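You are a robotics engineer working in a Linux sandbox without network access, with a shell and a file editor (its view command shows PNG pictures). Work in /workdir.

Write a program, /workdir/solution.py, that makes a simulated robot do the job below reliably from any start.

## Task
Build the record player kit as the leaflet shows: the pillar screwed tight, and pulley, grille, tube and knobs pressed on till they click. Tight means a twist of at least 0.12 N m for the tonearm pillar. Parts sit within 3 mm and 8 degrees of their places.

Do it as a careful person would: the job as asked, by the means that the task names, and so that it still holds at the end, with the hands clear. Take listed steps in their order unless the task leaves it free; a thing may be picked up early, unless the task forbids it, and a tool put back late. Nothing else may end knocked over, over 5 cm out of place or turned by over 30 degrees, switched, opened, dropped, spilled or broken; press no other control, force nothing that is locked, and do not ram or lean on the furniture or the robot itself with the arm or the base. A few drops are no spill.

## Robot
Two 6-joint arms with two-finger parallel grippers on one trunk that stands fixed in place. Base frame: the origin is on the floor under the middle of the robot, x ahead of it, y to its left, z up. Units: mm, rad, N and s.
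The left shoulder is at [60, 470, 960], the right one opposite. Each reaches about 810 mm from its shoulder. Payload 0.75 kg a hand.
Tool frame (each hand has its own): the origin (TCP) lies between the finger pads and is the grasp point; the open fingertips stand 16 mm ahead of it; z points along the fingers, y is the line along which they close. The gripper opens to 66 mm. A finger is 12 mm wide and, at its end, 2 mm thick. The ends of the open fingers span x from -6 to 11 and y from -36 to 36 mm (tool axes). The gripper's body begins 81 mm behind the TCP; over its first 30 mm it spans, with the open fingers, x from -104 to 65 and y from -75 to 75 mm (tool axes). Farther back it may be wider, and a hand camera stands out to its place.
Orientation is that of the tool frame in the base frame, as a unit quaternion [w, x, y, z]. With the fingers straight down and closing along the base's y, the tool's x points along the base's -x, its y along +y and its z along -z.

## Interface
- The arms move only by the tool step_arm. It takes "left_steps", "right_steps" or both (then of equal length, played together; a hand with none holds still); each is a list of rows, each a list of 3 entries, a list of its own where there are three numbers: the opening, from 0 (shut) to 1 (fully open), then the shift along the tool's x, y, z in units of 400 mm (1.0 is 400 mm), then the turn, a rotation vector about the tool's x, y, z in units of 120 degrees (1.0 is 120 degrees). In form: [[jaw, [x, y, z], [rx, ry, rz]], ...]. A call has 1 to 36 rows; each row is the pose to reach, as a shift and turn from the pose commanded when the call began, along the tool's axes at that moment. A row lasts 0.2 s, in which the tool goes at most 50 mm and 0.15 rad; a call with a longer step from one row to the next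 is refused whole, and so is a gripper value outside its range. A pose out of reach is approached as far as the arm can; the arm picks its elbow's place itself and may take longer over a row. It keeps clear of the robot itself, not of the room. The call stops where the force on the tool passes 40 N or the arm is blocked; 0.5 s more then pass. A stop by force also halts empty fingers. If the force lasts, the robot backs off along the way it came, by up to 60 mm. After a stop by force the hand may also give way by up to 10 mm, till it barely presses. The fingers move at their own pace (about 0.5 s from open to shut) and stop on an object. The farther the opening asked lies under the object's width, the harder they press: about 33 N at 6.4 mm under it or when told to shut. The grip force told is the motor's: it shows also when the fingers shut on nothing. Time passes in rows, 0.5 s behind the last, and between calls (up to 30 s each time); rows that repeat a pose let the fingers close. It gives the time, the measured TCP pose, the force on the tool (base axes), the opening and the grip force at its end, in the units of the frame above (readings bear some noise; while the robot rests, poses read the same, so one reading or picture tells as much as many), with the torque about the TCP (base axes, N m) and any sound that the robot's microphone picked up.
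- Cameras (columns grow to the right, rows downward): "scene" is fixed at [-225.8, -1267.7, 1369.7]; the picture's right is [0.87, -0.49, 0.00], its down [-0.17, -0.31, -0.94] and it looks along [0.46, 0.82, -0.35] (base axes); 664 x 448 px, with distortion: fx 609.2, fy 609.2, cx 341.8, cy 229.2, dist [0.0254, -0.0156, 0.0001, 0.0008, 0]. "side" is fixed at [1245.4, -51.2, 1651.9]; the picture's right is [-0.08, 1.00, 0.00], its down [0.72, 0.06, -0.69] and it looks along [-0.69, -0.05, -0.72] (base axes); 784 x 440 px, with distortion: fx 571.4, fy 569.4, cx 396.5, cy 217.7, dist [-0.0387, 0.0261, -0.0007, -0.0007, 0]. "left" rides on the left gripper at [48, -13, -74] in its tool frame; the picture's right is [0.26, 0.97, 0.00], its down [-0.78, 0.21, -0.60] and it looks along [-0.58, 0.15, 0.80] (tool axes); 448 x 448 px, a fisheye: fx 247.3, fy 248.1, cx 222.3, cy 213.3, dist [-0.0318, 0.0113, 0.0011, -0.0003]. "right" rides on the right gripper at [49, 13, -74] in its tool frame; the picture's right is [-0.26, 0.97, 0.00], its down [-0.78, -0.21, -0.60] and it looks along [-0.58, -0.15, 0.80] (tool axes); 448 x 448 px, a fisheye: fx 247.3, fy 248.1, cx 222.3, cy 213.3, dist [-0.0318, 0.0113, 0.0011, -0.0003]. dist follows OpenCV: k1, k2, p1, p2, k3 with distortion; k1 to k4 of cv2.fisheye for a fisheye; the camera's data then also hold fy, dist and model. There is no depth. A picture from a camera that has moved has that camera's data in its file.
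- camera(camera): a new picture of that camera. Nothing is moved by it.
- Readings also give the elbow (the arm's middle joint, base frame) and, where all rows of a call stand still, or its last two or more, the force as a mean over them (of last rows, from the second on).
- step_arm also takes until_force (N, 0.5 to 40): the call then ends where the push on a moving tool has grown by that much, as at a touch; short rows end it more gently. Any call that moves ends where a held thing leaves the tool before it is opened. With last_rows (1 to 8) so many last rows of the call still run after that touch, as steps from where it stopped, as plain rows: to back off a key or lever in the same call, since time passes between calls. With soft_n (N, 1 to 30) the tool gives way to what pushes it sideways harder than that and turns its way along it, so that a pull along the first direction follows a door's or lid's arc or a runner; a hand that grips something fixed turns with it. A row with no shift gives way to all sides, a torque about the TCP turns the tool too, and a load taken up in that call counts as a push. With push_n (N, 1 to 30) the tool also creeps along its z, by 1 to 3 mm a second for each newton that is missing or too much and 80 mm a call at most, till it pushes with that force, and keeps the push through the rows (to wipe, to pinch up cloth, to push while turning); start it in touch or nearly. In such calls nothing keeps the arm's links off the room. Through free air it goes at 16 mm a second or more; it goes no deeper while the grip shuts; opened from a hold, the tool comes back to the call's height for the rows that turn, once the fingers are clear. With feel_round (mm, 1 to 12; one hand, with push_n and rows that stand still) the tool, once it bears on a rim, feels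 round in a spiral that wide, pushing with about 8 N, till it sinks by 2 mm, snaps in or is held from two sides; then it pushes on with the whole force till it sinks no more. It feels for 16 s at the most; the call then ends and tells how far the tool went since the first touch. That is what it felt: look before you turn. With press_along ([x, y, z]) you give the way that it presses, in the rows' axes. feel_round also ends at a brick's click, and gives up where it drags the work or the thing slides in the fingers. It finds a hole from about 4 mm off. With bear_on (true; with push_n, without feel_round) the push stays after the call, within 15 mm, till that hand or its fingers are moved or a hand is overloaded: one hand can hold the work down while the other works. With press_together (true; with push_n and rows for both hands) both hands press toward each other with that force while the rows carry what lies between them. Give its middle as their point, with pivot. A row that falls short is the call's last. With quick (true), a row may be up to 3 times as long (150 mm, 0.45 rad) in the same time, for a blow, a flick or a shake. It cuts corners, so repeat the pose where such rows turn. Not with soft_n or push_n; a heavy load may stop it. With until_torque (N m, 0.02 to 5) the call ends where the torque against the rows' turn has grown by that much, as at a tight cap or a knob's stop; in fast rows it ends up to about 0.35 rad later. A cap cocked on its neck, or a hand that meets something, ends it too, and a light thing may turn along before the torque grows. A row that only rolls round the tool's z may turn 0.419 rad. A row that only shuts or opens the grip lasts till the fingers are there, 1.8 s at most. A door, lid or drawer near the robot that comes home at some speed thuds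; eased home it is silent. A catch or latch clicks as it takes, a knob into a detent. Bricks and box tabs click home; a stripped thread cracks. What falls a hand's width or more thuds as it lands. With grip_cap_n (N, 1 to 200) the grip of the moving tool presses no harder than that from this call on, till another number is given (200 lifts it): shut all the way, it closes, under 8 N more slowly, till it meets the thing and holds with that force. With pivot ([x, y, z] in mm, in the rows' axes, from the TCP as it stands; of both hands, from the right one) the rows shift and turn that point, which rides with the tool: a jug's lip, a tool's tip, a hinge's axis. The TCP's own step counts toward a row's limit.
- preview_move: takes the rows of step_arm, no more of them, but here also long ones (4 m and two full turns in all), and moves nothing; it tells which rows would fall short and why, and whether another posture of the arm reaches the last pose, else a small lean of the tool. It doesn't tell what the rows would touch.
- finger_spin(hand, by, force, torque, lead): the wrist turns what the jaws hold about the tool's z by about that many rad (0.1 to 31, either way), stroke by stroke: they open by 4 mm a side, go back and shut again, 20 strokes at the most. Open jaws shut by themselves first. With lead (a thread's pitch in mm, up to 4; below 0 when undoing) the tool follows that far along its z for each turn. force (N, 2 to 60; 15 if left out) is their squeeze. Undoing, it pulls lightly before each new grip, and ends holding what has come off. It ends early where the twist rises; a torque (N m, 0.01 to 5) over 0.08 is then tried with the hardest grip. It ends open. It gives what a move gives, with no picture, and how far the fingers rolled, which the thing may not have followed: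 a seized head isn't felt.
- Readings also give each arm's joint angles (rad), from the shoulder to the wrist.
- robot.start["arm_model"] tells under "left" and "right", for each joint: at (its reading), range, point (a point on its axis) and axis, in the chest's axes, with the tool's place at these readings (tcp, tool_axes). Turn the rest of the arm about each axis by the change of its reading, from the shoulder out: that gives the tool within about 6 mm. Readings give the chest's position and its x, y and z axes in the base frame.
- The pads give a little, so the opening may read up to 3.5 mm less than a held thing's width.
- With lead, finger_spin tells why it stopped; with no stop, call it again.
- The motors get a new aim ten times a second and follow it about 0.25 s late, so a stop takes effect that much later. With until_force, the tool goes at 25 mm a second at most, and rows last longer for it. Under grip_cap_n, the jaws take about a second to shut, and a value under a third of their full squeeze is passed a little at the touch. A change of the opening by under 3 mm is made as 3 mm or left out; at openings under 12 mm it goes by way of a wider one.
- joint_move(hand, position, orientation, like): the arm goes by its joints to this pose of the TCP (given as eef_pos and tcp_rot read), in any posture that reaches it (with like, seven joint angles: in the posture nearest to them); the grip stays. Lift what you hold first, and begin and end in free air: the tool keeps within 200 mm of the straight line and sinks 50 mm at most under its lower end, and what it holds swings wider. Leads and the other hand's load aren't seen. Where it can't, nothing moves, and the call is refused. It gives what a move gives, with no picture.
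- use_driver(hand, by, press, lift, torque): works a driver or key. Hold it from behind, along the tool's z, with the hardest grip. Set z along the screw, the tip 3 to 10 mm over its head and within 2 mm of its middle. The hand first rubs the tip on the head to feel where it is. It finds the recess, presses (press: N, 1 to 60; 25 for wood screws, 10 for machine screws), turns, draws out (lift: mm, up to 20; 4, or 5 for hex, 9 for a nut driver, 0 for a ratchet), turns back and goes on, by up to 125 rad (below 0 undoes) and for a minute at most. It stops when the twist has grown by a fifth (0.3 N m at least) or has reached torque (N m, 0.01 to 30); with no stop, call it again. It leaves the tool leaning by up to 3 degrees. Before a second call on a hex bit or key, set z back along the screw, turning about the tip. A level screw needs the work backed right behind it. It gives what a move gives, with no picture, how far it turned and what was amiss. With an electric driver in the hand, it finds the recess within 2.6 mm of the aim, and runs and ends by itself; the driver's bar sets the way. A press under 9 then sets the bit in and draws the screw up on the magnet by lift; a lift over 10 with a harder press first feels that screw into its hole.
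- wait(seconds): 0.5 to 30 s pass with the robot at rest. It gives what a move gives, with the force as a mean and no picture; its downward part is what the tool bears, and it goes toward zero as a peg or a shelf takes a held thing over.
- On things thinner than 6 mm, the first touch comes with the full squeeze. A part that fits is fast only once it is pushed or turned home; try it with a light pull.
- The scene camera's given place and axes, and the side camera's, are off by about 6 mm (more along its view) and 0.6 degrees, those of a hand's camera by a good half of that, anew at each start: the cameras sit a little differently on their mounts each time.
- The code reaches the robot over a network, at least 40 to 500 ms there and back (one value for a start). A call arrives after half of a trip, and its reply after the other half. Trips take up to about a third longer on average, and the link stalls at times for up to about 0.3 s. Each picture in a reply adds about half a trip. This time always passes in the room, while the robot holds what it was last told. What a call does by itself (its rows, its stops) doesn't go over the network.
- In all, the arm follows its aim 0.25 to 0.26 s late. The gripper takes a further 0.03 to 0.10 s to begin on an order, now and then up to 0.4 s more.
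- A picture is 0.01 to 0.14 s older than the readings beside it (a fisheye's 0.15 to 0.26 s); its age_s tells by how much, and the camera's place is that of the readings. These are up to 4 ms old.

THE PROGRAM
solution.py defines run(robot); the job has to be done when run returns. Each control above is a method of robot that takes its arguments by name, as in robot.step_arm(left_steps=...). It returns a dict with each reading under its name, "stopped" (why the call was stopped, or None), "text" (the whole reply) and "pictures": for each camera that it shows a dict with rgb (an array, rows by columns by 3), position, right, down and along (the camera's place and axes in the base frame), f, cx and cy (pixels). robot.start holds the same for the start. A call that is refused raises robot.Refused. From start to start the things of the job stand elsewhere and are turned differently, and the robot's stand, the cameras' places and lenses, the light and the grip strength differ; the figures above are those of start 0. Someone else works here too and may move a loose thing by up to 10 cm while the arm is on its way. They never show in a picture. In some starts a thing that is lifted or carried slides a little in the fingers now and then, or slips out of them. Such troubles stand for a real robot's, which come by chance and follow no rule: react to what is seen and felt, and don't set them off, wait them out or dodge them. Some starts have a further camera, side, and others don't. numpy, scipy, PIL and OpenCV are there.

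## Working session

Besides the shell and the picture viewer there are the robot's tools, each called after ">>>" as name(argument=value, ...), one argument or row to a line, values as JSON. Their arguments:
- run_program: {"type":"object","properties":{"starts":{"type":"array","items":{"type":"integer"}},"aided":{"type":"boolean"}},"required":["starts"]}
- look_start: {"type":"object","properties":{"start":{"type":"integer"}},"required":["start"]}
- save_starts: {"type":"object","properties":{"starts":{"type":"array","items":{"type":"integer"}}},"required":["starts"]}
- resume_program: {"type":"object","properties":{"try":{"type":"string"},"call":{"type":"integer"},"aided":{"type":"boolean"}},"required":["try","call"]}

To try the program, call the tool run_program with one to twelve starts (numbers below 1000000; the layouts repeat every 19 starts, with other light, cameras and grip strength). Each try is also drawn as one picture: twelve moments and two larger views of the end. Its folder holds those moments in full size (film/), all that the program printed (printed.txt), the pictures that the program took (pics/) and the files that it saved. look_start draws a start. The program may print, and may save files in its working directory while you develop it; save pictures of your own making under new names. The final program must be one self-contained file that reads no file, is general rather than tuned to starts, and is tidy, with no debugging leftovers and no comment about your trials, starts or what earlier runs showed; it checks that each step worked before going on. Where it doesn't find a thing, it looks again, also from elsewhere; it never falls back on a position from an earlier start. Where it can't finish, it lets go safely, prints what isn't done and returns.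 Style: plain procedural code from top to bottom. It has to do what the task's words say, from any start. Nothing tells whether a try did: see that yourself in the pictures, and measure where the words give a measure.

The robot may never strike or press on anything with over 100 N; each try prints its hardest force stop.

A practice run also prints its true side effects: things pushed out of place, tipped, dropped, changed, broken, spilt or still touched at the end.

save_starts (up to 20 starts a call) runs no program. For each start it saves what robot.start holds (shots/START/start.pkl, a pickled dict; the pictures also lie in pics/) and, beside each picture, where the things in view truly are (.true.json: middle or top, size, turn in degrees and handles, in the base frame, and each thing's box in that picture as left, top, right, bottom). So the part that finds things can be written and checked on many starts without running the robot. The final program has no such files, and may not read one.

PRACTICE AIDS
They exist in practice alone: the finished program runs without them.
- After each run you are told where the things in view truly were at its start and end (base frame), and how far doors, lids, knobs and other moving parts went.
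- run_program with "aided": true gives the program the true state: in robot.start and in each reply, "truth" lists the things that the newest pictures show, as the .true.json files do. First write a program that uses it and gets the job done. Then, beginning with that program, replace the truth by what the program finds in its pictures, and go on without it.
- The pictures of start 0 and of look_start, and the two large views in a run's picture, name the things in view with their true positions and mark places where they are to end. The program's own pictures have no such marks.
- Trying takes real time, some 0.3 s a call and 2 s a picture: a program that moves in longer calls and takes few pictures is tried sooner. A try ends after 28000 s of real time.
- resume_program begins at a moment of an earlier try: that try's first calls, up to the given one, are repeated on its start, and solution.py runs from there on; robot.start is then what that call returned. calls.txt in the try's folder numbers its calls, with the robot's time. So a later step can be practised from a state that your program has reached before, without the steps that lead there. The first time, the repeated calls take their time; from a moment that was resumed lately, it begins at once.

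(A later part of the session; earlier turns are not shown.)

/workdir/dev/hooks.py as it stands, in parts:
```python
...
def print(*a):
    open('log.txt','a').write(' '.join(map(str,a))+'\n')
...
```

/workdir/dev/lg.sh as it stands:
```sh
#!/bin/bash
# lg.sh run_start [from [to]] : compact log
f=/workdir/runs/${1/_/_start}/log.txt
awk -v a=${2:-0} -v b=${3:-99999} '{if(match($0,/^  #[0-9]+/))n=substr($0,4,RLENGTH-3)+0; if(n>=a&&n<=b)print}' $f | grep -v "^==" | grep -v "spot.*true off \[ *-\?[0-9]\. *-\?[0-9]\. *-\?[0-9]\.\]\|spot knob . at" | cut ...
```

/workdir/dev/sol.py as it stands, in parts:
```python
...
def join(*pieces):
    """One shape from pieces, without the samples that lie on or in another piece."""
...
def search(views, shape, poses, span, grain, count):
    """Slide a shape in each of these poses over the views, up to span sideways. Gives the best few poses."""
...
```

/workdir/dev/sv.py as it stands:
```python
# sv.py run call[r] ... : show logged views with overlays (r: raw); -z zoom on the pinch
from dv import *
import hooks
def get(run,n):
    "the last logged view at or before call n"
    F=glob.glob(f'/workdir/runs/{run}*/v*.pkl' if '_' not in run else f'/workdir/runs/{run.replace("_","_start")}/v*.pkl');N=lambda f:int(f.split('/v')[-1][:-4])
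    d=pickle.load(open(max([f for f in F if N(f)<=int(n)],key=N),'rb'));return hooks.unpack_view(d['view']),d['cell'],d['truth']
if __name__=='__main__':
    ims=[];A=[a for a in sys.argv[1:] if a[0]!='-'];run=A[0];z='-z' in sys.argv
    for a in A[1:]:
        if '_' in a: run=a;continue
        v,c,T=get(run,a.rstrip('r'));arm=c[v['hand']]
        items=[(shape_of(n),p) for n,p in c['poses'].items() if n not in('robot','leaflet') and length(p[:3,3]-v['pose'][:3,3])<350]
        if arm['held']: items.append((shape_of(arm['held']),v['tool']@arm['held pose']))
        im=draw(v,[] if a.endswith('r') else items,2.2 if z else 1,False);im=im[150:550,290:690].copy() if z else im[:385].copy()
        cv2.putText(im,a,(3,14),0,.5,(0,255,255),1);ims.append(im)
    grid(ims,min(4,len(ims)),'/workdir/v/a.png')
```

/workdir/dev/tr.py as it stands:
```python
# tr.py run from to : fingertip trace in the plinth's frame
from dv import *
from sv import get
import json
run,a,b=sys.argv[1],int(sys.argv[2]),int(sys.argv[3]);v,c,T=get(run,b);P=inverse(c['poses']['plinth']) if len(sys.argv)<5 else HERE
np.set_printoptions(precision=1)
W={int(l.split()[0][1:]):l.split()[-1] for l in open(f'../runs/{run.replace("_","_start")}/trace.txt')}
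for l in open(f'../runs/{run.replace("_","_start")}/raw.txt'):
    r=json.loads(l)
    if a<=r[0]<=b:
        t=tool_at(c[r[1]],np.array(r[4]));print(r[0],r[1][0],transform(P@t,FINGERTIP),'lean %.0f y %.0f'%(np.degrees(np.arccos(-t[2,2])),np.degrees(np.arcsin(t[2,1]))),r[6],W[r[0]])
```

```bash
cd /workdir; for d in runs/032* runs/039*; do echo "== $d"; awk '/plan_pick bush/{on=1} /plan_pick pulley/{on=0} on' $d/log.txt | grep -v "^==" | grep "plan_p\|inspect bush\|^pressed\|^left\|^felt\|limit" | sed 's/^ *//; s/  */ /g; s/\[ /[/g; s/true off.*//; s/at \[[^]]*\] //; s/(the readings.*//;s/the force on the tool passed its//;s/inspect bush//;s/plan_//' | head -14| tr '\n' ';' | cut -c1-700; echo; done
```

```text
== runs/032_start1901

== runs/032_start1902

== runs/032_start1904
#274 pick bush left w16/16 pitch 128 lean 50 cost 8.9 t178 ;#286 put stop [276. 198.] lean 57;#299 pick bush left w28/28 pitch 52 lean 23 cost 1.3 t71 ;#310 put seat lean 52;felt [0.9 1.5 -8.3] [0.6, 0.4, 2.1];left [0.9 1.4 9.7] [-7.0, 10.7, 9.2];#342  0.42 err [0.8 10. 1.1] TRUE [-55.5 0.4 7. ] tilt 2;pressed 44 [-0.1 -1.6 -5.2] [0.0, 0.0, 33.1];#374  0.32 err [0.6 4.6 0.3] TRUE [-54.3 1.2 1. ] tilt 6;pressed 44 [0.3 -1.6 -0.4] [-1.0, -0.7, 32.0];#405  0.47 err [0.4 4.1 4. ] TRUE [-54.3 1.2 0. ] tilt 5;#405 pick bush right w28/28 pitch 0 lean 4 cost 0.2 t4 ;#417 put seat lean 0;#421 row 4 (right hand):  limit at 40 N ;

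== runs/032_start1908
#238 pick bush left w28/28 pitch 0 lean 1 cost 0.0 t1 ;#249 put seat lean 0;felt [1.2 -1.4 -4.6] [-0.6, -0.3, 1.5];left [2.7 -2.8 10.7] [-2.9, 5.1, 14.7];#280  0.52 err [3.1 10.9 7.1] TRUE [-53. 2. 8.] tilt 14;pressed 44 [-2.4 2.9 -10.9] [0.5, -2.0, 34.6];#310  0.60 err [1.4 -0.4 4.3] TRUE [-55. 0. -3.] tilt 0;

== runs/032_start1909
#257 pick bush left w28/28 pitch 0 lean 1 cost 0.0 t1 ;#268 put seat lean 0;felt [0.6 -0.8 -7.3] [0.7, -0.2, 2.9];left [0.8 -1.5 10.5] [-3.2, 6.0, 8.3];#303  0.49 err [0.8 11.1 1.6] TRUE [-56. -1.2 8. ] tilt 3;pressed 44 [-0.4 0.5 -7.7] [1.7, 4.7, 31.5];#335  0.55 err [0.7 2.9 4.5] TRUE [-55.4 0.1 -1. ] tilt 5;pressed 44 [-0. 0.4 -1.4] [0.9, 3.1, 31.8];#365  0.54 err [0.6 1. 3.6] TRUE [-55.4 0.1 -2. ] tilt 4;

== runs/032_start1912

== runs/032_start1916
#257 pick bush left w28/28 pitch 0 lean 2 cost 0.0 t2 ;#268 put seat lean 0;felt [-0.7 1. -8.3] [0.6, -0.2, -0.9];left [0.3 -1.4 8.6] [-2.3, 4.1, 8.8];#301  0.41 err [0.5 9.7 1.6] TRUE [-54. 0.1 7. ] tilt 2;pressed 40 [0.3 2. -9.3] [1.1, -1.0, 35.4];#330  0.44 err [0.6 -0.7 1.5] TRUE [-55. 0. -3.] tilt 0;

== runs/032_start1918

== runs/039_start1918
#386 pick bush left w28/28 pitch 45 lean 47 cost 2.3 t2 ;#398 put seat lean 45;felt [0.2 -1.3 -9.2] [-4.0, 3.2, -1.6];left [1.2 -2.3 8.4] [-10.5, 8.9, 7.1];#434  0.24 err [0.4 9.5 3.5] TRUE [-55.2 1.2 7. ] tilt 4;pressed 28 [-25.6 -9.1 -16.9] [2.5, 1.6, 17.9];#462  0.41 err [2.3 8.6 6.1] TRUE [-54.2 1.2 6. ] tilt 10;pressed 28 [-16.8 -17.7 -16.1] [8.7, 6.9, 18.3];#491  0.41 err [1. 8.1 9.9] TRUE [-54.2 1.2 5. ] tilt 8;pressed 28 [-22.7 -9. -15.2] [9.2, 9.3, 16.2];#520  0.44 err [0.9 7.5 9.4] TRUE [-54.2 1.2 5. ] tilt 8;#536 row 2 (right hand):  limit at 40 N ;pressed 32 [-18.8 -7.8 -13.9] [6.6, 6.3, 3.4];#550  0.53 err [1.1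 6.6 8.1] TRUE [-54.2 1.2 4. ] tilt 8;

== runs/039_start5700
#279 pick bush left w28/28 pitch 45 lean 26 cost 1.0 t71 ;#291 put seat lean 45;felt [0.5 -0.2 -8.2] [-4.3, 4.0, -2.5];left [0.7 -0.3 9.5] [-6.7, 10.1, 10.0];#324  0.54 err [1.2 11.7 4.8] TRUE [-54. 1.1 8. ] tilt 7;pressed 40 [-1.9 2.2 -12.1] [1.6, -3.5, 35.2];#354  0.52 err [1.1 -0.1 3.9] TRUE [-55. 0. -3.] tilt 0;pressed 40 [7.7 10.1 -0.4] [-7.7, 7.7, 32.5];#392  0.47 err [0.7 -0.3 2. ] TRUE [-55. 0. -3.] tilt 0;

== runs/039_start5701
#273 pick bush left w28/28 pitch 0 lean 1 cost 0.0 t1 ;#284 put seat lean 0;felt [-1.2 0.7 -8.3] [-1.3, 1.7, -1.7];left [-0.3 -0.8 9.2] [-3.8, 6.9, 10.0];#316  0.60 err [0.4 9.6 0.8] TRUE [-54. 0. 7.] tilt 0;pressed 36 [-0.6 1.5 -9.4] [2.2, -3.5, 32.5];#345  0.44 err [1. -0.4 2.1] TRUE [-55. 0. -3.] tilt 0;

== runs/039_start5702
#296 pick bush left w28/28 pitch 0 lean 1 cost 0.0 t1 ;#307 put seat lean 0;felt [0.9 -2.4 -6.7] [-5.1, 9.8, -5.0];left [1.2 -2.6 11.1] [-2.8, 7.2, 8.3];#340  0.65 err [1.6 10.9 5.3] TRUE [-54.1 -2.1 8. ] tilt 7;pressed 40 [-1.4 3. -11. ] [1.6, 4.4, 36.3];#371  0.58 err [0.4 -0.1 2.3] TRUE [-55.1 -1.1 -3. ] tilt 1;

== runs/039_start5703
#318 pick bush left w16/16 pitch 120 lean 59 cost 7.4 t179 ;#332 put stop [294. 228.] lean 49;#342 pick bush left w28/28 pitch 45 lean 26 cost 1.0 t71 ;#353 put seat lean 45;felt [-3. -0. -9.6] [-0.2, -2.0, -2.6];left [-2.9 -0.1 8.3] [-2.7, 6.0, 8.2];#384  0.51 err [0.9 11. 1.9] TRUE [-55. -0.9 8. ] tilt 3;pressed 44 [2.6 0.3 -10.7] [2.5, -4.7, 36.1];#416  0.48 err [0.5 -0.1 2. ] TRUE [-55. -0.9 -3. ] tilt 1;

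== runs/039_start5704
#256 pick bush left w16/16 pitch 128 lean 51 cost 8.9 t178 ;#281 pick bush left w16/16 pitch 128 lean 52 cost 10.9 t180 ;#292 put stop [276. 182.] lean 57;#305 pick bush left w28/28 pitch 52 lean 23 cost 1.3 t71 ;#318 put seat lean 52;felt [-0.8 0.1 -7.2] [0.5, -1.3, -1.9];left [-0.7 -0.4 10.7] [-7.7, 9.6, 9.7];#354  0.44 err [0.2 11.7 1.3] TRUE [-54.7 0.5 9. ] tilt 3;pressed 40 [3. -1.5 -6.4] [-4.3, -5.6, 32.1];#385  0.61 err [0.6 4.2 3.8] TRUE [-55.6 1.7 1. ] tilt 6;#404 row 2 (right hand):  limit at 40 N ;pressed 40 [-13.8 -3.9 -4.2] [-10.1, 7.9, 25.0];#424  0.53 err [1.4 -0.4 3.3] TRUE [-54.7 0.5 -3. ] tilt 0;#447 row 2 (right hand):  limit at 42 N ;

== runs/039_start5705
#443 pick bush left w28/28 pitch 38 lean 34 cost 0.9 t71 ;#454 put seat lean 38;felt [-0. 2.1 -10.1] [1.5, -4.2, 0.4];left [0. 2.2 7.9] [-1.3, 2.0, 7.3];#484  0.63 err [1. 9.6 4.4] TRUE [-56. 0. 7.] tilt 5;pressed 40 [1.5 -0.2 -9.2] [3.2, -3.3, 34.8];#514  0.52 err [0.6 -0.7 2.5] TRUE [-55. 0. -3.] tilt 1;

== runs/039_start5706
#496 pick bush left w28/28 pitch 30 lean 30 cost 0.7 t0 ;#508 put seat lean 30;felt [2.3 -2.3 -11.1] [3.2, -6.0, -1.5];left [2.8 -2.5 6.6] [-3.2, 0.9, 9.3];#543  0.54 err [1.9 9.4 5. ] TRUE [-56.9 0.6 6. ] tilt 10;pressed 40 [-1.5 2.3 -3.5] [10.2, 9.8, 31.9];#575  0.43 err [1.6 5.4 4.4] TRUE [-55.2 1.6 3. ] tilt 7;#602 row 2 (right hand):  limit at 42 N ;pressed 44 [-14. -4. -5.8] [-1.5, -1.3, 4.2];#615  0.47 err [0.7 -0.2 5.2] TRUE [-55.2 1.6 -3. ] tilt 1;pressed 44 [-16. -2.2 -1.3] [-8.1, 11.4, 28.6];#655  0.47 err [0.5 -0.5 3.7] TRUE [-55.2 1.6 -3. ] tilt 1;

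== runs/039_start5707
#283 pick bush left w28/28 pitch 8 lean 7 cost 0.1 t0 ;#294 put seat lean 8;#316 pick bush left w28/28 pitch 60 lean 17 cost 3.0 t71 ;#329 put seat lean 60;felt [-0. -1.1 -9.8] [-0.5, 0.1, -0.8];left [0.3 -1.7 8.3] [-6.3, 9.9, 8.4];#363  0.50 err [0.2 9.4 1.7] TRUE [-54.6 0.5 6. ] tilt 2;pressed 40 [1.5 2.4 -9.2] [-6.7, -8.0, 31.9];#396  0.49 err [0.5 -0.2 0.4] TRUE [-54.7 -0.4 -3. ] tilt 1;

== runs/039_start5709
#274 pick bush left w28/28 pitch 0 lean 2 cost 0.0 t2 ;#284 put seat lean 0;felt [0.5 -1. -7.6] [-0.5, -0.5, -2.3];left [0.6 -1.2 10.3] [-3.3, 4.0, 8.4];#314  0.43 err [0.8 11.7 1.7] TRUE [-55.7 -0.2 9. ] tilt 1;pressed 48 [-2.1 2.8 -5.2] [5.1, -9.2, 31.4];#347  0.39 err [1.4 6.7 3.1] TRUE [-54.1 1.4 3. ] tilt 7;pressed 40 [0.1 -1. -6.7] [-6.2, 5.9, 34.3];#385  0.57 err [0.7 -0.7 0.4] TRUE [-55. 1.1 -3. ] tilt 0;

== runs/039_start5713
#259 pick bush left w28/28 pitch 0 lean 2 cost 0.2 t2 ;#270 put seat lean 0;felt [-0.7 1.4 -6.3] [1.2, -0.7, 1.9];left [-0.4 -0.2 11.1] [-0.2, 1.1, 7.0];#301  0.42 err [0. 11.1 1.5] TRUE [-55. 0. 8.] tilt 1;pressed 44 [-0.9 2.5 -4.8] [2.7, -4.5, 31.4];#333  0.35 err [1.2 6. 4. ] TRUE [-55. -1. 2.] tilt 6;pressed 40 [0.3 1.1 -6. ] [-9.8, 11.5, 35.4];#372  0.60 err [1. -0.1 1.6] TRUE [-56. 0. -3.] tilt 0;

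== runs/039_start5716
#294 pick bush left w28/28 pitch 0 lean 2 cost 0.0 t2 ;#305 put seat lean 0;felt [-0.3 0.6 -7.4] [-0.7, 0.0, -2.4];left [0.5 -1.3 10.1] [-2.4, 3.6, 7.2];#337  0.53 err [0.4 10.2 1.9] TRUE [-54. 1. 7.] tilt 3;pressed 40 [0.3 1.1 -9.9] [2.1, -3.5, 38.0];#368  0.65 err [0.9 -0.1 1.1] TRUE [-55. 0. -3.] tilt 0;
```

```bash
cd /workdir; for s in 5704 5706 5709 5713 5700; do echo "== $s"; grep "^rock\|^pressed" runs/039_start$s/log.txt | sed 's/  */ /g' | awk '/^rock/{r=1} r{print} /^pressed/{if(r)exit}' | tr '\n' ';'; echo; done; cd dev; python3 tr.py 039_5713 346 362; python3 tr.py 039_5709 322 337;  python3 tr.py 039_1918 440 452
```

```text
== 5704
rock [ 1.5 1.8 -3.3] [-18.9, -4.6, 30.4];rock [ 0.4 1.5 -3.6] [-4.2, -6.3, -1.4];rock [-0.3 4.7 -3.7] [-1.4, -14.7, 21.8];rock [-1. 4.3 -3.8] [10.9, -8.0, 18.9];rock [-11.8 6.7 -3.9] [13.1, 3.4, 18.3];rock [-16.1 2.8 -4.5] [7.0, 7.5, 17.4];rock [-15.5 2.5 -3.9] [-3.0, 9.3, 22.2];rock [-13.8 -3.9 -4.2] [-10.1, 7.9, 25.0];pressed 40 [-13.8 -3.9 -4.2] [-10.1, 7.9, 25.0];
== 5706
rock [ 2.2 0.4 -5.2] [-9.9, 3.4, 26.2];rock [ 2.8 1.8 -5.2] [-5.2, -3.4, 36.2];rock [ 2.2 3.4 -5. ] [7.4, -5.6, 35.6];rock [ 1.9 4. -5.3] [14.0, -5.0, 27.3];rock [-7. 5.7 -5.3] [16.6, 5.4, 30.1];rock [-11.8 0.9 -6.1] [12.3, 13.2, 27.0];rock [-12.1 -0.6 -6.3] [1.4, 15.0, 28.4];rock [-14. -4. -5.8] [-1.5, -1.3, 4.2];pressed 44 [-14. -4. -5.8] [-1.5, -1.3, 4.2];
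== 5709
rock [ 0.5 -1.4 -6.9] [-12.5, -0.9, 30.8];rock [ 0.3 -0.5 -6.9] [-8.6, -12.5, 30.8];rock [ 0.1 0.3 -6.6] [1.6, -15.9, 28.8];rock [-1.4 3.1 -6.5] [8.9, -8.8, 30.1];rock [-1.6 3. -6.2] [14.4, -1.2, 26.9];rock [-1.5 2. -6.1] [8.8, 10.2, 27.9];rock [-0.6 0.5 -6.5] [2.9, 9.2, 33.9];rock [ 0.1 -1. -6.7] [-6.2, 5.9, 34.3];pressed 40 [ 0.1 -1. -6.7] [-6.2, 5.9, 34.3];
== 5713
rock [ 2.2 -1.6 -5.7] [-14.0, 0.7, 28.6];rock [ 2.1 -0.8 -5.5] [-9.8, -11.8, 28.5];rock [ 1.7 -0.5 -5.5] [1.7, -18.9, 27.8];rock [-0.3 2. -5.6] [9.6, -9.8, 30.6];rock [-0.4 1.7 -5.7] [16.3, -7.4, 27.2];rock [-0.9 1.9 -5.8] [11.1, 9.0, 32.9];rock [-0. 1.3 -6. ] [2.3, 10.8, 36.0];rock [ 0.3 1.1 -6. ] [-9.8, 11.5, 35.4];pressed 40 [ 0.3 1.1 -6. ] [-9.8, 11.5, 35.4];
== 5700
rock [ 1.4 0.5 -0.3] [-11.7, -3.2, 32.4];rock [ 6.7 3.2 -0.2] [-5.6, -14.1, 27.0];rock [ 7.7 8.5 -0.4] [0.2, -13.6, 26.2];rock [ 6.6 11.9 -0.5] [11.8, -10.3, 28.1];rock [ 5.3 14.1 -0.6] [14.7, -1.0, 30.3];rock [ 5.4 13.8 -0.5] [11.0, 6.9, 31.9];rock [ 6.1 12.4 -0.4] [0.1, 12.5, 34.6];rock [ 7.7 10.1 -0.4] [-7.7, 7.7, 32.5];pressed 40 [ 7.7 10.1 -0.4] [-7.7, 7.7, 32.5];
346 l [-54.7  -0.7  14.9] lean 1 y 1 [1.7, -2.3, 9.6] 15.3
347 l [-54.6  -0.5  14.6] lean 1 y 1 [3.1, -4.6, 13.7] 15.5
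348 l [-54.9  -0.5  13.6] lean 1 y 1 [0.9, 0.4, 16.5] 15.5
349 l [-54.8  -0.5  12.9] lean 1 y 1 [1.7, -2.7, 19.4] 15.5
350 l [-55.1  -0.2  10.1] lean 1 y 1 [2.7, -3.2, 20.4] 15.5
351 l [-55.2  -0.4   9.6] lean 1 y 1 [1.5, -3.7, 26.4] 15.3
352 l [-55.2  -0.4   9.6] lean 1 y 1 [0.8, -3.1, 32.8] 15.1
353 l [-54.7   0.6   9.3] lean 1 y 1 [-14.0, 0.7, 28.6] 16.2
354 l [-55.5   0.4   9.5] lean 2 y 1 [-9.8, -11.8, 28.5] 14.9
355 l [-55.8   0.    9.5] lean 2 y 1 [1.7, -18.9, 27.8] 14.3
356 l [-58.3  -1.9   9.4] lean 1 y -0 [9.6, -9.8, 30.6] 17.4
357 l [-58.1  -2.    9.3] lean 1 y 0 [16.3, -7.4, 27.2] 17.2
358 l [-58.3  -2.5   9.2] lean 0 y 0 [11.1, 9.0, 32.9] 15.1
359 l [-57.6  -1.7   9. ] lean 1 y 1 [2.3, 10.8, 36.0] 16.8
360 l [-57.5  -1.3   9. ] lean 1 y 1 [-9.8, 11.5, 35.4] 17.8
361 l [-57.3  -1.2  10.3] lean 1 y 1 [-2.5, 5.7, -0.4] 15.1
362 l [-56.3  -0.6  10.4] lean 1 y 1 [-0.8, 1.0, -0.3] 25.2
322 l [-53.7   1.1  25.7] lean 7 y 0 [-0.6, 1.2, 1.6] 16.0
323 l [-53.6   1.2  21.9] lean 6 y 0 [-2.4, 5.4, 4.7] 16.0
324 l [-55.8   0.1  22. ] lean 7 y -0 [-1.1, 2.2, 5.9] 16.0
325 l [-56.   -0.1  21.9] lean 7 y -0 [-1.8, 5.9, 9.6] 16.0
326 l [-55.6  -0.1  21.5] lean 7 y 0 [0.6, -1.9, 6.4] 16.0
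327 l [-54.    1.9  19.9] lean 7 y 0 [0.3, -0.9, 12.3] 16.0
328 l [-53.4   2.6  18.6] lean 6 y 0 [0.6, -1.5, 14.2] 16.0
329 l [-53.3   2.7  18.5] lean 6 y -0 [1.9, -4.8, 15.4] 16.0
330 l [-53.2   2.8  18.3] lean 6 y -0 [1.2, -2.0, 19.8] 16.0
331 l [-53.1   3.   17.6] lean 6 y -0 [2.5, -5.6, 22.7] 16.0
332 l [-53.1   2.7  17. ] lean 6 y 0 [3.6, -5.5, 24.7] 16.0
333 l [-53.2   2.5  16.5] lean 7 y 0 [4.3, -7.6, 26.3] 16.0
334 l [-53.5   2.4  15.6] lean 7 y 0 [4.0, -8.0, 29.6] 16.0
335 l [-53.5   2.4  15.5] lean 7 y 0 [5.1, -9.2, 31.4] 16.0
336 l [-52.9   3.   15.5] lean 6 y 0 [-2.1, 4.1, -0.7] 16.0
337 l [-53.6   1.2  16.7] lean 7 y 0 [0.8, -0.3, -0.6] 25.9
440 r [-52.4   0.4  32.2] lean 20 y 0 [-7.8, -8.8, -0.1] 15.3
441 r [-53.5  -1.5  31.4] lean 21 y 0 [-4.9, -5.0, 2.1] 15.3
442 r [-55.5  -2.5  30.5] lean 21 y 0 [0.9, 0.9, 2.1] 15.3
443 r [-54.   -0.1  22.5] lean 21 y -0 [-7.3, -6.9, -0.1] 15.3
444 r [-54.5  -0.3  22.4] lean 21 y -0 [-8.8, -7.4, 3.8] 15.3
445 r [-55.5  -1.2  22.2] lean 21 y -0 [-8.7, -6.8, 5.8] 15.3
446 r [-52.4  -1.5  20.2] lean 21 y -0 [7.8, 7.8, 9.0] 15.3
447 r [-50.1   0.3  19. ] lean 20 y -0 [7.7, 7.3, 11.4] 15.3
448 r [-44.9   4.3  17.1] lean 19 y -1 [-2.9, -2.6, 15.6] 15.6
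449 r [-40.1   7.5  14.9] lean 17 y -1 [6.7, 6.2, 17.7] 15.6
450 r [-30.6  12.5   1.6] lean 15 y -1 [2.5, 1.6, 17.9] 15.3
451 r [-29.   12.8   2.2] lean 15 y -1 [-2.3, -2.8, -1.2] 15.3
452 r [-29.9  12.    2.2] lean 15 y -1 [8.5, 8.0, 0.2] 25.2
```

```bash
cd /workdir; dev/lg.sh 039_5706 655 1300 | cut -c1-330 | head -40; echo; dev/lg.sh 039_5702 880 2600 | cut -c1-400 | head -60
```

```text
#655 inspect bush 0.47 at [-54.6 0.4 -5 ] err [0.5 -0.5 3.7] TRUE [-55.2 1.6 -3 ] tilt 1; 
#655 pick pulley right w14/14 pitch 112 lean 24 cost 6.3 at [712 -346 747] t88 off [2 13 0] t90; #666 grasp seen 0.45 miss [-1.2 0.6 -0 ] width 12.7; #667 put stop [277 -210] lean 23; #670 held 0.51 moved [1.5 0.3 1.2] w 12.7 tilt 91/91; 
#680 pick pulley right w14/14 pitch 52 lean 38 cost 2.4 at [280 -216 747] t90 off [0 3 39] t91; #690 grasp seen 0.47 miss [-0.2 -0.5 0.8] width 12.7; #691 put seat lean 52; #694 held 0.30 moved [-0.1 0.4 -0.2] w 12.7 tilt 0/1; #698 held 0.21 moved [-0 0.2 -0.5] w 12.7 tilt 0/0; entry [-0.8 -0.8 0.8] [-2.2, -1.6, 4.9]; #705 the r
#722 inspect pulley 0.21 at [-105.4 -36.1 17.3] err [0.5 0.3 1.4] TRUE [-105.9 -34.6 18 ] tilt 0; pressed 44 [-2.9 -3.7 -0.4] [7.7, 6.1, 33.5]; 
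#754 inspect pulley 0.18 at [-105 -36.4 17.2] err [0.6 0.2 1 ] TRUE [-104.5 -34.9 18 ] tilt 0; #774 heard: snap: the force on the tool passed its limit at 40 N (the readings are from after the stop); pressed 44 [-5.4 -4.5 -1.3] [-2.5, -2.6, -0.1]; 
#787 inspect pulley 0.21 at [-105.4 -36.5 16.5] err [0.8 -0.5 1.4] TRUE [-105.4 -35.4 17 ] tilt 0; 
#787 pick idler right w30/30 pitch 8 lean 7 cost 0.5 at [510 -441 752] t1 off [5 8 -1] t0; #798 grasp seen 0.60 miss [-0.5 -0.5 0.8] width 28.7; #799 put seat lean 8; #802 held 0.57 moved [-0.5 -0.1 0.1] w 28.7 tilt 1/1; #806 held 0.62 moved [-0.4 -0 0.1] w 28.7 tilt 1/0; entry [0.4 0.4 -2.4] [-2.0, -2.8, 3.9]; #816 the right we
#832 inspect idler 0.62 at [-92.1 -17.3 17.7] err [0.2 0.2 0.8] TRUE [-92.2 -16.3 18 ] tilt 0; 
#832 pick hub left w50/50 pitch 30 lean 16 cost 0.5 at [476 319 770] t44 off [-14 8 -0] t44; #843 grasp seen 0.50 miss [-0.3 0.3 1.9] width 48.4; #844 put seat lean 30; #847 held 0.40 moved [-0.1 0.4 -1.2] w 48.4 tilt 1/1; #851 held 0.51 moved [-0.2 0.1 -0.5] w 48.4 tilt 0/1; entry [0.7 -0.7 3.1] [-4.8, 5.6, 4.4]; #864 the left 
#880 inspect hub 0.50 at [-55.3 0.4 19.6] err [0.5 0.6 0.8] TRUE [-55.6 0.2 20 ] tilt 0; 
#880 pick platter left w43/43 pitch 22 lean 23 cost 4.1 at [611 270 766] t1 off [-11 10 -1] t0; #891 grasp seen 0.60 miss [0.2 -0.2 0.7] width 44.4; #894 held 0.61 moved [5.5 -1 0.6] w 44.2 tilt 5/5; #894 put stop [296 232] lean 17; #897 held 0.63 moved [0.1 -0 0.1] w 44.2 tilt 0/1; 
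#906 pick platter left w43/43 pitch 22 lean 23 cost 3.2 at [296 232 745] t0 off [-13 5 38] t1; #917 grasp seen 0.63 miss [1 -0.1 2.1] width 46.5; #920 held 0.60 moved [10.8 -0.6 0.7] w 44.0 tilt 11/12; 
Setback: the platter can't reach its seat as it is held; #923 held 0.62 moved [0.2 -0 0.2] w 44.0 tilt 1/1; #931 put_aside ok; 
#933 locate_plinth [419 -32.6] yaw 147.9; 
#942 candidates platter [0.21, 0.2, 0.16]; #954 examine platter 0.28; #966 examine platter 0.28; #978 examine platter 0.32; #978 spot platter at [295 234 745] t0 off [-11 2 -0] t0; 
#978 pick platter left w43/43 pitch 22 lean 22 cost 3.0 at [295 234 745] t0 off [-11 2 -0] t0; #988 grasp seen 0.64 miss [0.7 0.2 1.6] width 46.4; #991 held 0.51 moved [9.3 -0.6 0.5] w 44.1 tilt 9/10; 
Setback: the platter can't reach its seat as it is held; #994 held 0.62 moved [0.6 -0.1 0.4] w 44.1 tilt 1/1; #1003 put_aside ok; 
#1005 locate_plinth [418.9 -32.4] yaw 147.9; 
#1014 candidates platter [0.27, 0.15, 0.15]; #1028 examine platter 0.30; #1028 spot platter at [295 233 748] t2 off [-10 3 -3] t0; 
#1028 pick platter left w43/43 pitch 22 lean 23 cost 2.6 at [295 233 748] t2 off [-10 3 -3] t0; #1039 grasp seen 0.62 miss [0.5 0.5 -1.5] width 46.4; #1042 held 0.61 moved [11.1 -0.2 3 ] w 44.0 tilt 11/11; 
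Setback: the platter can't reach its seat as it is held; #1045 held 0.64 moved [-0.1 0.1 0.2] w 44.0 tilt 0/1; #1054 put_aside ok; 
#1056 locate_plinth [418.8 -32.6] yaw 148.0; 
#1065 candidates platter [0.2, 0.14, 0.14]; #1077 examine platter 0.24; #1089 examine platter 0.28; #1089 spot platter at [295 233 746] t1 off [-10 3 -1] t0; 
#1089 pick platter left w43/43 pitch 22 lean 22 cost 3.0 at [295 233 746] t1 off [-10 3 -1] t0; #1099 grasp seen 0.62 miss [1.3 0.2 1.4] width 46.3; #1102 held 0.63 moved [18.4 -0.8 2.5] w 43.9 tilt 19/19; 
Setback: the platter can't reach its seat as it is held; #1105 held 0.66 moved [-0.1 0.1 0 ] w 43.9 tilt 0/1; #1114 put_aside ok; 
#1116 locate_plinth [419 -32.5] yaw 147.9; 
#1125 candidates platter [0.27, 0.27, 0.27]; #1137 examine platter 0.24; #1149 examine platter 0.30; #1149 spot platter at [296 232 745] t1 off [-11 3 -0] t0; 
#1149 pick platter left w43/43 pitch 22 lean 22 cost 3.0 at [296 232 745] t1 off [-11 3 -0] t0; #1159 grasp seen 0.63 miss [1 -0.1 0.3] width 44.7; #1162 held 0.64 moved [13.9 -1 2 ] w 44.0 tilt 14/14; 
Setback: the platter can't reach its seat as it is held; #1165 held 0.63 moved [-0.1 0.1 0.1] w 44.0 tilt 0/1; #1174 put_aside ok; Not done: platter, adapter, rest, pillar, tonearm, counterweight, cartridge, tube, speaker, grille, knob 1, knob 2; 


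#894 inspect tonearm 0.45 at [55.1 9.1 51.2] err [0.1 0.2 1.8] TRUE [55.4 9.1 52 ] tilt 0; 
#894 pick counterweight right w24/24 pitch 60 lean 30 cost 1.5 at [674 -168 752] t90 off [4 -1 0] t0; #905 grasp seen 0.32 miss [0.3 -0.1 0.1] width 22.9; #906 put seat lean 30; #909 held 0.57 moved [1 -0.3 -0.2] w 22.9 tilt 92/2; #913 held 0.54 moved [-1 -0.3 -0.2] w 22.9 tilt 89/2; entry [0.3 -6.2 0.6] [6.4, 8.7, -1.5]; left [-0.2 1.5 0.9] [6.3, 7.5, -3.1]; 
#940 inspect counterweight 0.57 at [55.2 90.5 50.7] err [0.7 1.5 1.4] TRUE [55.2 90.1 52 ] tilt 2; 
#940 pick cartridge right w18/18 pitch 0 lean 1 cost 0.2 at [537 -376 758] t1 off [3 -0 0] t0; #951 grasp seen 0.50 miss [0.1 -0.2 2.3] width 16.9; #952 put seat lean 1; #967 held 0.41 moved [0.3 -1.3 -0.4] w 16.9 tilt 1/2; #971 held 0.42 moved [0.3 0.2 -0.3] w 16.9 tilt 1/2; entry [0.3 0.7 -4.4] [0.0, 0.9, 5.8]; #984 the right went: [0.7, 0.0, -4.5]; felt [1.2 0.8 -8.7] [0.9, -0.5, 2.1]; left [3.
#1029 inspect cartridge 0.62 at [58.4 -73.8 51.5] err [1 -0.1 0.8] TRUE [58.5 -74.1 53 ] tilt 0; 
#1029 pick tube right w20/20 pitch 90 lean 1 cost 4.5 at [625 -366 757] t91 off [23 -24 0] t92; 
Setback: the tube is not where it was; #1035 track_plinth NONE; 
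#1038 locate_plinth [346.3 -45.6] yaw 2.4; 
#1047 pick tube right w22/22 pitch 105 lean 19 cost 5.3 at [645 -390 757] t92 off [3 0 -0] t92; #1058 grasp seen 0.28 miss [0.1 0.4 1.5] width 20.6; #1059 put stop [271 -243] lean 14; #1062 held 0.37 moved [3.2 -0.4 1.2] w 20.1 tilt 88/88; 
#1071 pick tube right w22/22 pitch 52 lean 39 cost 1.7 at [280 -264 751] t91 off [2 -3 39] t88; #1082 grasp seen 0.26 miss [0.4 -1.1 1.4] width 20.3; #1083 put seat lean 52; #1086 held 0.28 moved [-1.6 -4.1 0.3] w 20.1 tilt 2/1; #1090 held 0.25 moved [-1.9 -0.1 -0.1] w 20.1 tilt 2/0; entry [0.8 0.3 -5 ] [0.4, 0.0, 1.7]; left [0.8 0.6 1.5] [-3.5, -5.3, 8.1]; 
#1116 inspect tube 0.31 at [112.7 4.9 24.8] err [0.7 2.3 2.1] TRUE [112.2 5.1 25 ] tilt 0; #1127 grasp seen 0.33 miss [0.2 0.6 0.5] width 19.9; #1130 heard: snap; pressed 20 [-1.1 -1 -2.6] [3.7, 2.9, 15.0]; 
#1142 inspect tube 0.30 at [112.8 4.4 23.8] err [1 1.3 2.6] TRUE [112.2 5.1 24 ] tilt 0; 
#1142 pick speaker right w42/42 pitch 23 lean 22 cost 1.5 at [721 -431 752] t1 off [3 -1 -1] t0; #1153 grasp seen 0.55 miss [-0.4 0.4 0.5] width 40.5; #1154 put seat lean 23; #1157 held 0.53 moved [-2.1 0.3 0.4] w 40.4 tilt 3/3; #1161 held 0.52 moved [-0.2 0.1 -0 ] w 40.4 tilt 1/1; entry [0.7 -0.6 -5 ] [-2.4, -4.2, 1.5]; left [1.2 0.1 -1.1] [1.5, 4.5, 7.6]; 
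#1185 inspect speaker 0.79 at [112.1 72 -2.5] err [0.1 0 0.7] TRUE [111.6 72.1 -2 ] tilt 0; 
#1185 pick grille right w50/50 pitch 15 lean 15 cost 1.0 at [587 -432 753] t0 off [3 -1 -0] t0; #1197 grasp seen 0.50 miss [0.8 -1.1 0.8] width 49.0; #1198 put seat lean 15; #1202 held 0.61 moved [-0.5 -1.5 -0.7] w 49.0 tilt 1/1; #1206 held 0.38 moved [0.1 -0 -0 ] w 49.0 tilt 1/1; entry [0.9 0.7 -6 ] [3.4, 4.5, -0.5]; left [1 0.1 -1.3] [-7.0, -10.1, 7.6]; 
#1231 inspect grille 0.53 at [112.5 71.9 8.4] err [0.5 0.4 0.5] TRUE [111.6 72.1 9 ] tilt 0; #1248 heard: snap; pressed 24 [1.2 1.7 -2 ] [2.9, -3.2, 17.0]; 
#1260 inspect grille 0.62 at [112.7 72.1 8 ] err [0.7 -0 0.5] TRUE [111.6 72.1 8 ] tilt 0; 
#1260 pick knob 1 right w22/22 pitch 0 lean 0 cost 0.2 at [444 -301 754] t0; #1271 grasp seen 0.51 miss [1.3 0.9 1.2] width 21.7; #1272 put seat lean 0; #1275 held 0.34 moved [-0.1 -1.4 -0.9] w 21.7 tilt 1/None; #1279 held 0.30 moved [0 0 -0.1] w 21.7 tilt 0/None; entry [0.5 -0 -0.8] [-0.3, -0.8, 5.5]; #1289 the right went: [-1.3, -1.3, -9.1]: SANK; felt [-0.4 -1.4 -9.5] [-1.1, -0.4, -0.9]; left [
#1306 inspect knob 1 0.60 at [117.1 -40.3 11.6] err [0.3 0.6 2.1] None; #1323 heard: snap; pressed 28 [0 0.1 0.2] [-1.3, -2.7, 19.7]; 
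#1335 inspect knob 1 0.56 at [117.3 -40.1 10.9] err [0.3 -0.1 1.2] None; 
#1335 pick knob 2 right w22/22 pitch 52 lean 39 cost 2.3 at [381 -295 751] t89; #1346 grasp seen 0.45 miss [-0.4 -0.2 0.9] width 21.7; #1347 put seat lean 52; #1351 held 0.43 moved [-0.1 -0.2 -0.7] w 21.7 tilt 0/None; #1355 held 0.44 moved [-0 0 -0.1] w 21.7 tilt 0/None; entry [0.7 0.8 0.5] [-3.0, -0.7, 4.7]; #1364 the right went: [-4.9, 10.3, -1.2]; felt [-3.8 11.5 -0.4] [-0.4, 0.2, 0.4]; #1369 h
#1396 inspect knob 2 NOT SEEN None; 
#1405 inspect knob 2 NOT SEEN None; 
#1414 pick knob 2 right w22/22 pitch 22 lean 16 cost 0.5 at [459 -110 791] t7; #1425 grasp seen 0.52 miss [-0.6 -0.2 2.2] width 21.7; #1426 put seat lean 22; #1429 held 0.53 moved [-0.2 2.2 -3.4] w 21.7 tilt 1/None; #1433 held 0.55 moved [-0.2 -0 0.1] w 21.7 tilt 0/None; entry [-0.2 -0.4 3 ] [1.6, -0.1, 8.1]; #1438 the right went: [4.3, -16.9, -4.9]; felt [4.4 -17.4 1.3] [-6.4, -3.7, 0.2]; #1443 h
#1479 inspect knob 2 NOT SEEN None; 
#1488 inspect knob 2 NOT SEEN None; 
#1497 pick knob 2 right w22/22 pitch 135 lean 44 cost 6.1 at [477 -142 789] t178; #1509 grasp seen 0.50 miss [-0.7 0.2 0.7] width 22.0; #1510 put stop [283 -287] lean 45; #1513 held 0.49 moved [-4.2 0.1 -0.2] w 22.0 tilt 94/None; 
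#1522 pick knob 2 right w22/22 pitch 60 lean 30 cost 2.1 at [280 -280 751] t90; #1533 grasp seen 0.31 miss [1 0.2 0.9] width 21.9; #1534 put seat lean 60; #1537 held 0.46 moved [-0.4 -1.3 -1 ] w 21.8 tilt 1/None; #1541 held 0.37 moved [-0.4 -0 0.1] w 21.8 tilt 0/None; entry [0.1 -0.8 -5.7] [-4.0, -3.2, 3.5]; left [0.4 -0.5 0.7] [-8.6, -8.1, 10.4]; 
#1566 inspect knob 2 0.58 at [117.2 -83.9 11.3] err [0.3 0.3 1.2] None; #1582 heard: snap; pressed 24 [-1.5 -0.9 0.3] [1.3, 0.8, 18.9]; 
#1594 inspect knob 2 0.58 at [117.2 -83.9 11.1] err [0.2 0.1 0.9] None; 
#1603 inspect platter 0.47 at [-55.1 -0.5 30.8] err [0.5 0.8 0.5] TRUE [-56.1 -1 32 ] tilt 0; 
#1612 inspect adapter 0.57 at [-55 -0.4 40.8] err [0.3 -0.5 2 ] TRUE [-56.1 -1 42 ] tilt 0; 
#1621 inspect rest 0.49 at [56.2 -27.9 19.9] err [1.2 -1.1 0.5] TRUE [55.1 -27.9 22 ] tilt 0; 
#1630 inspect tonearm 0.38 at [56.8 9 50.7] err [1.8 -0.3 1.1] TRUE [55.4 9.1 52 ] tilt 0; 
#1639 inspect counterweight 0.45 at [55.1 91 51.4] err [1.3 2 0.9] TRUE [54.2 90.2 52 ] tilt 0; 
#1648 inspect cartridge 0.59 at [57.7 -73.8 51.7] err [0.3 0 0.7] TRUE [56.5 -74 53 ] tilt 0; 
#1648 pick counterweight left w24/24 pitch 90 lean 1 cost 0.1 at [397 47 831] t89 off [4 -0 1] t0; #1660 grasp seen 0.33 miss [-0.4 1.1 0.1] width 22.9; #1661 put seat lean 1; #1664 held 0.35 moved [1.6 -0.8 2.5] w 22.9 tilt 89/2; #1669 held 0.25 moved [-0.2 0.1 -0.3] w 22.9 tilt 90/3; entry [-1.8 -8.2 -0.8] [-8.0, 6.7, -0.4]; left [-0.8 9.5 -1.3] [-12.7, 20.7, 4.3]; #1684 held 0.30 moved [-5.8 1 
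#1710 inspect counterweight NOT SEEN TRUE [22 286.4 -31 ] tilt 90; 
#1719 inspect counterweight NOT SEEN TRUE [22 286.4 -31 ] tilt 90; 
#1735 pick counterweight left w24/24 pitch 45 lean 42 cost 1.4 at [377 232 750] t3 off [5 0 -1] t90; #1746 grasp seen 0.38 miss [-1.1 -1.5 1.5] width 22.9; #1747 put seat lean 45; #1750 held 0.37 moved [0.5 0.3 0.6] w 22.9 tilt 90/126; #1754 held 0.34 moved [-0 0.7 -0.8] w 22.9 tilt 90/126; entry [0.5 -5 0.6] [-3.9, 1.7, 1.4]; left [0.9 1.5 1.1] [-3.8, 4.0, 0.7]; 
#1778 inspect counterweight NOT SEEN TRUE [79.5 89.4 13 ] tilt 17; 
#1787 inspect counterweight NOT SEEN TRUE [79.5 89.4 13 ] tilt 17; 
#1803 candidates counterweight [0.24, 0.23, 0.21]; #1817 examine counterweight 0.07; #1829 examine counterweight 0.07; #1841 examine counterweight 0.19; #1841 spot counterweight at [379 34 789] t0 off [57 0 4] t17; 
#1841 pick counterweight left w24/24 pitch 52 lean 53 cost 1.4 at [379 34 789] t0 off [57 0 4] t17; #1850 grasp seen 0.09 miss [0.7 -0.5 0.4] width 20.8; #1851 put seat lean 37; #1854 held 0.18 moved [28.8 -1.7 -0.9] w 20.6 tilt 61/17; #1858 held 0.09 moved [-0.1 1.8 0.7] w 20.9 tilt 90/17; entry [0.8 -5.4 -0.1] [-3.9, 3.5, 2.6]; left [1.4 0 0.5] [-3.1, 3.0, 1.8]; 
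#1883 inspect counterweight NOT SEEN TRUE [79.5 89.4 13 ] tilt 17; 
#1892 inspect counterweight NOT SEEN TRUE [79.5 89.4 13 ] tilt 17; 
#1908 pick counterweight left w24/24 pitch 90 lean 30 cost 3.0 at [432 34 792] t90 off [4 -0 1] t17; #1919 grasp seen 0.30 miss [-2.9 1.7 -2.6] width 21.8; #1920 row 4 (left hand): the held thing left the tool; 
Setback: the counterweight is not held as it should be; 
#1926 locate_plinth [351.4 -54.5] yaw -1.8; 
#1935 inspect platter 0.56 at [-55.5 -0.3 31.4] err [0.6 1.4 0.3] TRUE [-55 0.1 32 ] tilt 0; 
#1945 inspect adapter 0.58 at [-54.8 -0.2 41.2] err [0.8 -0.6 2.2] TRUE [-55 0.1 42 ] tilt 0; 
#1954 inspect rest 0.49 at [56 -28.1 20.7] err [1 -0.3 0.7] TRUE [55 -28.1 22 ] tilt 0; 
#1963 inspect tonearm NOT SEEN TRUE [3.5 129.2 -4 ] tilt 18; 
#1972 inspect tonearm NOT SEEN TRUE [3.5 129.2 -4 ] tilt 18; 
#1985 candidates tonearm [0.18, 0.09, 0.09]; #1997 examine tonearm 0.05; #2010 examine tonearm 0.07; #2023 examine tonearm 0.29; #2023 spot counterweight at [425 34 794] t89 off [13 -4 -1] t11; 
#2023 pick tonearm left w22/22 pitch 0 lean 18 cost 0.5 at [359 74 775] t18 off [5 0 1] t18; #2034 grasp seen 0.42 miss [-3.1 -0.6 1.4] width 20.8; #2035 put seat lean 0; #2038 held 0.42 moved [-0.7 0.5 -0.9] w 20.8 tilt 1/1; #2042 held 0.38 moved [-0.2 -0.2 0.3] w 20.8 tilt 0/1; entry [0.1 0 -2.1] [3.5, -3.5, 6.3]; #2050 the left went: [-0.2, 0.2, -13.6]: SANK; felt [-0.2 0.6 -15.7] [3.6, -5.1, 0
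#2066 inspect tonearm 0.27 at [55.2 8.7 51.2] err [0.4 0.2 1.4] TRUE [55.7 9 52 ] tilt 0; 
#2066 pick counterweight left w24/24 pitch 82 lean 16 cost 1.4 at [425 34 794] t89 off [13 -4 -1] t11; 
Setback: the counterweight is not where it was; 
```

```bash
cd /workdir; awk '{if(match($0,/^  #[0-9]+/))n=substr($0,4,RLENGTH-3)+0; if(n>=1355&&n<=1480)print}' runs/039_start5702/log.txt | cut -c1-200 | grep -v "^=="; echo; cat > dev/feel.py <<'E'
import glob,re,numpy as np
for d in sorted(glob.glob('/workdir/runs/%s*'%__import__('sys').argv[1])):
    L=open(d+'/log.txt').read().split('\n');o=[];name=''
    for l in L:
        m=re.search(r'plan_pick (knob|\w+)',l)
        if m: name=m[1]
        m=re.search(r'plan_put seat lean (\d+)',l)
        if m: lean=m[1]
        m=re.match(r'(entry|felt|left) \[(.*?)\]',l)
        if m:
            v=np.array(m[2].split(),float)
            if m[1]=='felt' and (np.hypot(*v[:2])>3.5 or v[2]>-3): o.append('%s/%s %s'%(name,lean,v.round().astype(int)))
    print(d[-4:],len([l for l in L if l.startswith('felt')]),len([l for l in L if l.startswith('entry')]),'; '.join(o))
E
python3 dev/feel.py 039
```

```text
  #1355 held 0.44 moved [-0.   0.  -0.1] w 21.7 tilt 0/None
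entry [0.7 0.8 0.5] [-3.0, -0.7, 4.7]
  #1364 the right went: [-4.9, 10.3, -1.2]
felt [-3.8 11.5 -0.4] [-0.4, 0.2, 0.4]
  #1369 held 0.43 moved [-0.1  0.1 -0. ] w 21.7 tilt 0/None
entry [1.2 1.1 0.3] [-3.1, -1.8, 6.3]
  #1379 the right went: [-8.6, 10.5, -5.8]
felt [-7.2 11.5 -5.3] [1.5, 0.6, -0.7]
left [-5.6 12.9 -0.4] [-4.9, -4.1, 7.6]
  #1396 inspect knob 2 NOT SEEN None
  #1405 inspect knob 2 NOT SEEN None
  #1414 spot knob 2 at [ 459. -110.  791.] t7
  #1414 plan_pick knob 2 right w22/22 pitch 22 lean 16 cost 0.5 at [ 459. -110.  791.] t7
  #1425 grasp seen 0.52 miss [-0.6 -0.2  2.2] width 21.7
  #1426 plan_put seat lean 22
  #1429 held 0.53 moved [-0.2  2.2 -3.4] w 21.7 tilt 1/None
  #1433 held 0.55 moved [-0.2 -0.   0.1] w 21.7 tilt 0/None
entry [-0.2 -0.4  3. ] [1.6, -0.1, 8.1]
  #1438 the right went: [4.3, -16.9, -4.9]
felt [  4.4 -17.4   1.3] [-6.4, -3.7, 0.2]
  #1443 held 0.55 moved [-0.2 -0.  -0.1] w 21.7 tilt 0/None
entry [0.1 0.2 2.8] [-3.1, -1.6, 4.7]
  #1450 the right went: [1.4, -8.9, -0.1]
felt [ 1.5 -9.3  4.2] [-5.5, -3.3, -0.8]
  #1455 held 0.56 moved [-0.1  0.   0. ] w 21.6 tilt 0/None
entry [1.3 0.2 2.9] [7.7, 3.5, 6.7]
  #1460 the right went: [7.5, -16.2, -13.9] | row 2 (right hand): SANK
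felt [  9.9 -15.4  -6.7] [-7.2, -4.6, 0.4]
left [ 11.3 -14.3  -0.1] [1.1, 0.6, 10.0]
  #1479 inspect knob 2 NOT SEEN None

1918 2 4 
5700 3 9 
5701 5 9 
5702 11 27 knob/52 [-4 12  0]; knob/52 [-7 12 -5]; knob/22 [  4 -17   1]; knob/22 [ 2 -9  4]; knob/22 [ 10 -15  -7]
5703 3 9 
5704 2 9 
5705 2 5 pulley/30 [-3  5 -5]
5706 4 5 hub/30 [  3  -5 -17]
5707 10 17 
5709 1 10 
5713 10 18 hub/15 [-13  -2   0]
5716 3 10 
```

```bash
cd /workdir/dev; export OMP_NUM_THREADS=1; rm ../v/a.png; python3 sv.py 039_5702 1340r 1351 1355r 1369r 1419r 1429 1433r 1455r -z; python3 tr.py 039_5702 1356 1366;  python3 tr.py 039_5702 1433 1440
```

```text
1356 r [118.7 -80.5  31.8] lean 52 y 0 [-5.1, -2.5, 3.1] 21.7
1357 r [119.4 -81.4  29.9] lean 52 y 0 [-4.5, -1.8, 1.0] 21.7
1358 r [119.3 -81.3  28.1] lean 52 y 0 [-2.3, -1.7, 2.1] 21.7
1359 r [119.3 -81.3  26.2] lean 52 y 1 [-3.8, -1.1, 1.7] 21.7
1360 r [119.3 -81.2  24.6] lean 52 y 1 [-2.8, -0.7, 2.6] 21.7
1361 r [118.  -80.9  22.7] lean 52 y 1 [-3.5, -1.2, 2.3] 21.7
1362 r [118.3 -80.4  22.3] lean 52 y 1 [-4.2, -2.0, 3.4] 21.7
1363 r [118.9 -80.3  22.1] lean 53 y 1 [-3.0, -0.7, 4.7] 21.7
1364 r [114.6 -69.5  21.1] lean 53 y 1 [-1.5, -1.6, 4.8] 21.7
1366 r [116.7 -80.9  49.3] lean 52 y -0 [2.4, 2.2, -3.3] 21.7
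1434 r [113.7 -83.8  24.3] lean 23 y -0 [-6.0, -3.5, 1.0] 21.7
1435 r [114.8 -84.5  22.3] lean 23 y -0 [-5.3, -4.5, 1.5] 21.7
1436 r [115.  -84.2  20.3] lean 23 y -0 [-4.9, -3.2, 1.2] 21.7
1437 r [114.9 -84.2  17.9] lean 23 y -0 [1.6, -0.1, 8.1] 21.7
1438 r [ 118.5 -101.5   13.1] lean 23 y 0 [-2.4, -0.7, 0.7] 21.7
1440 r [115.7 -82.8  46. ] lean 23 y 0 [-9.5, -5.5, 0.7] 21.7
```

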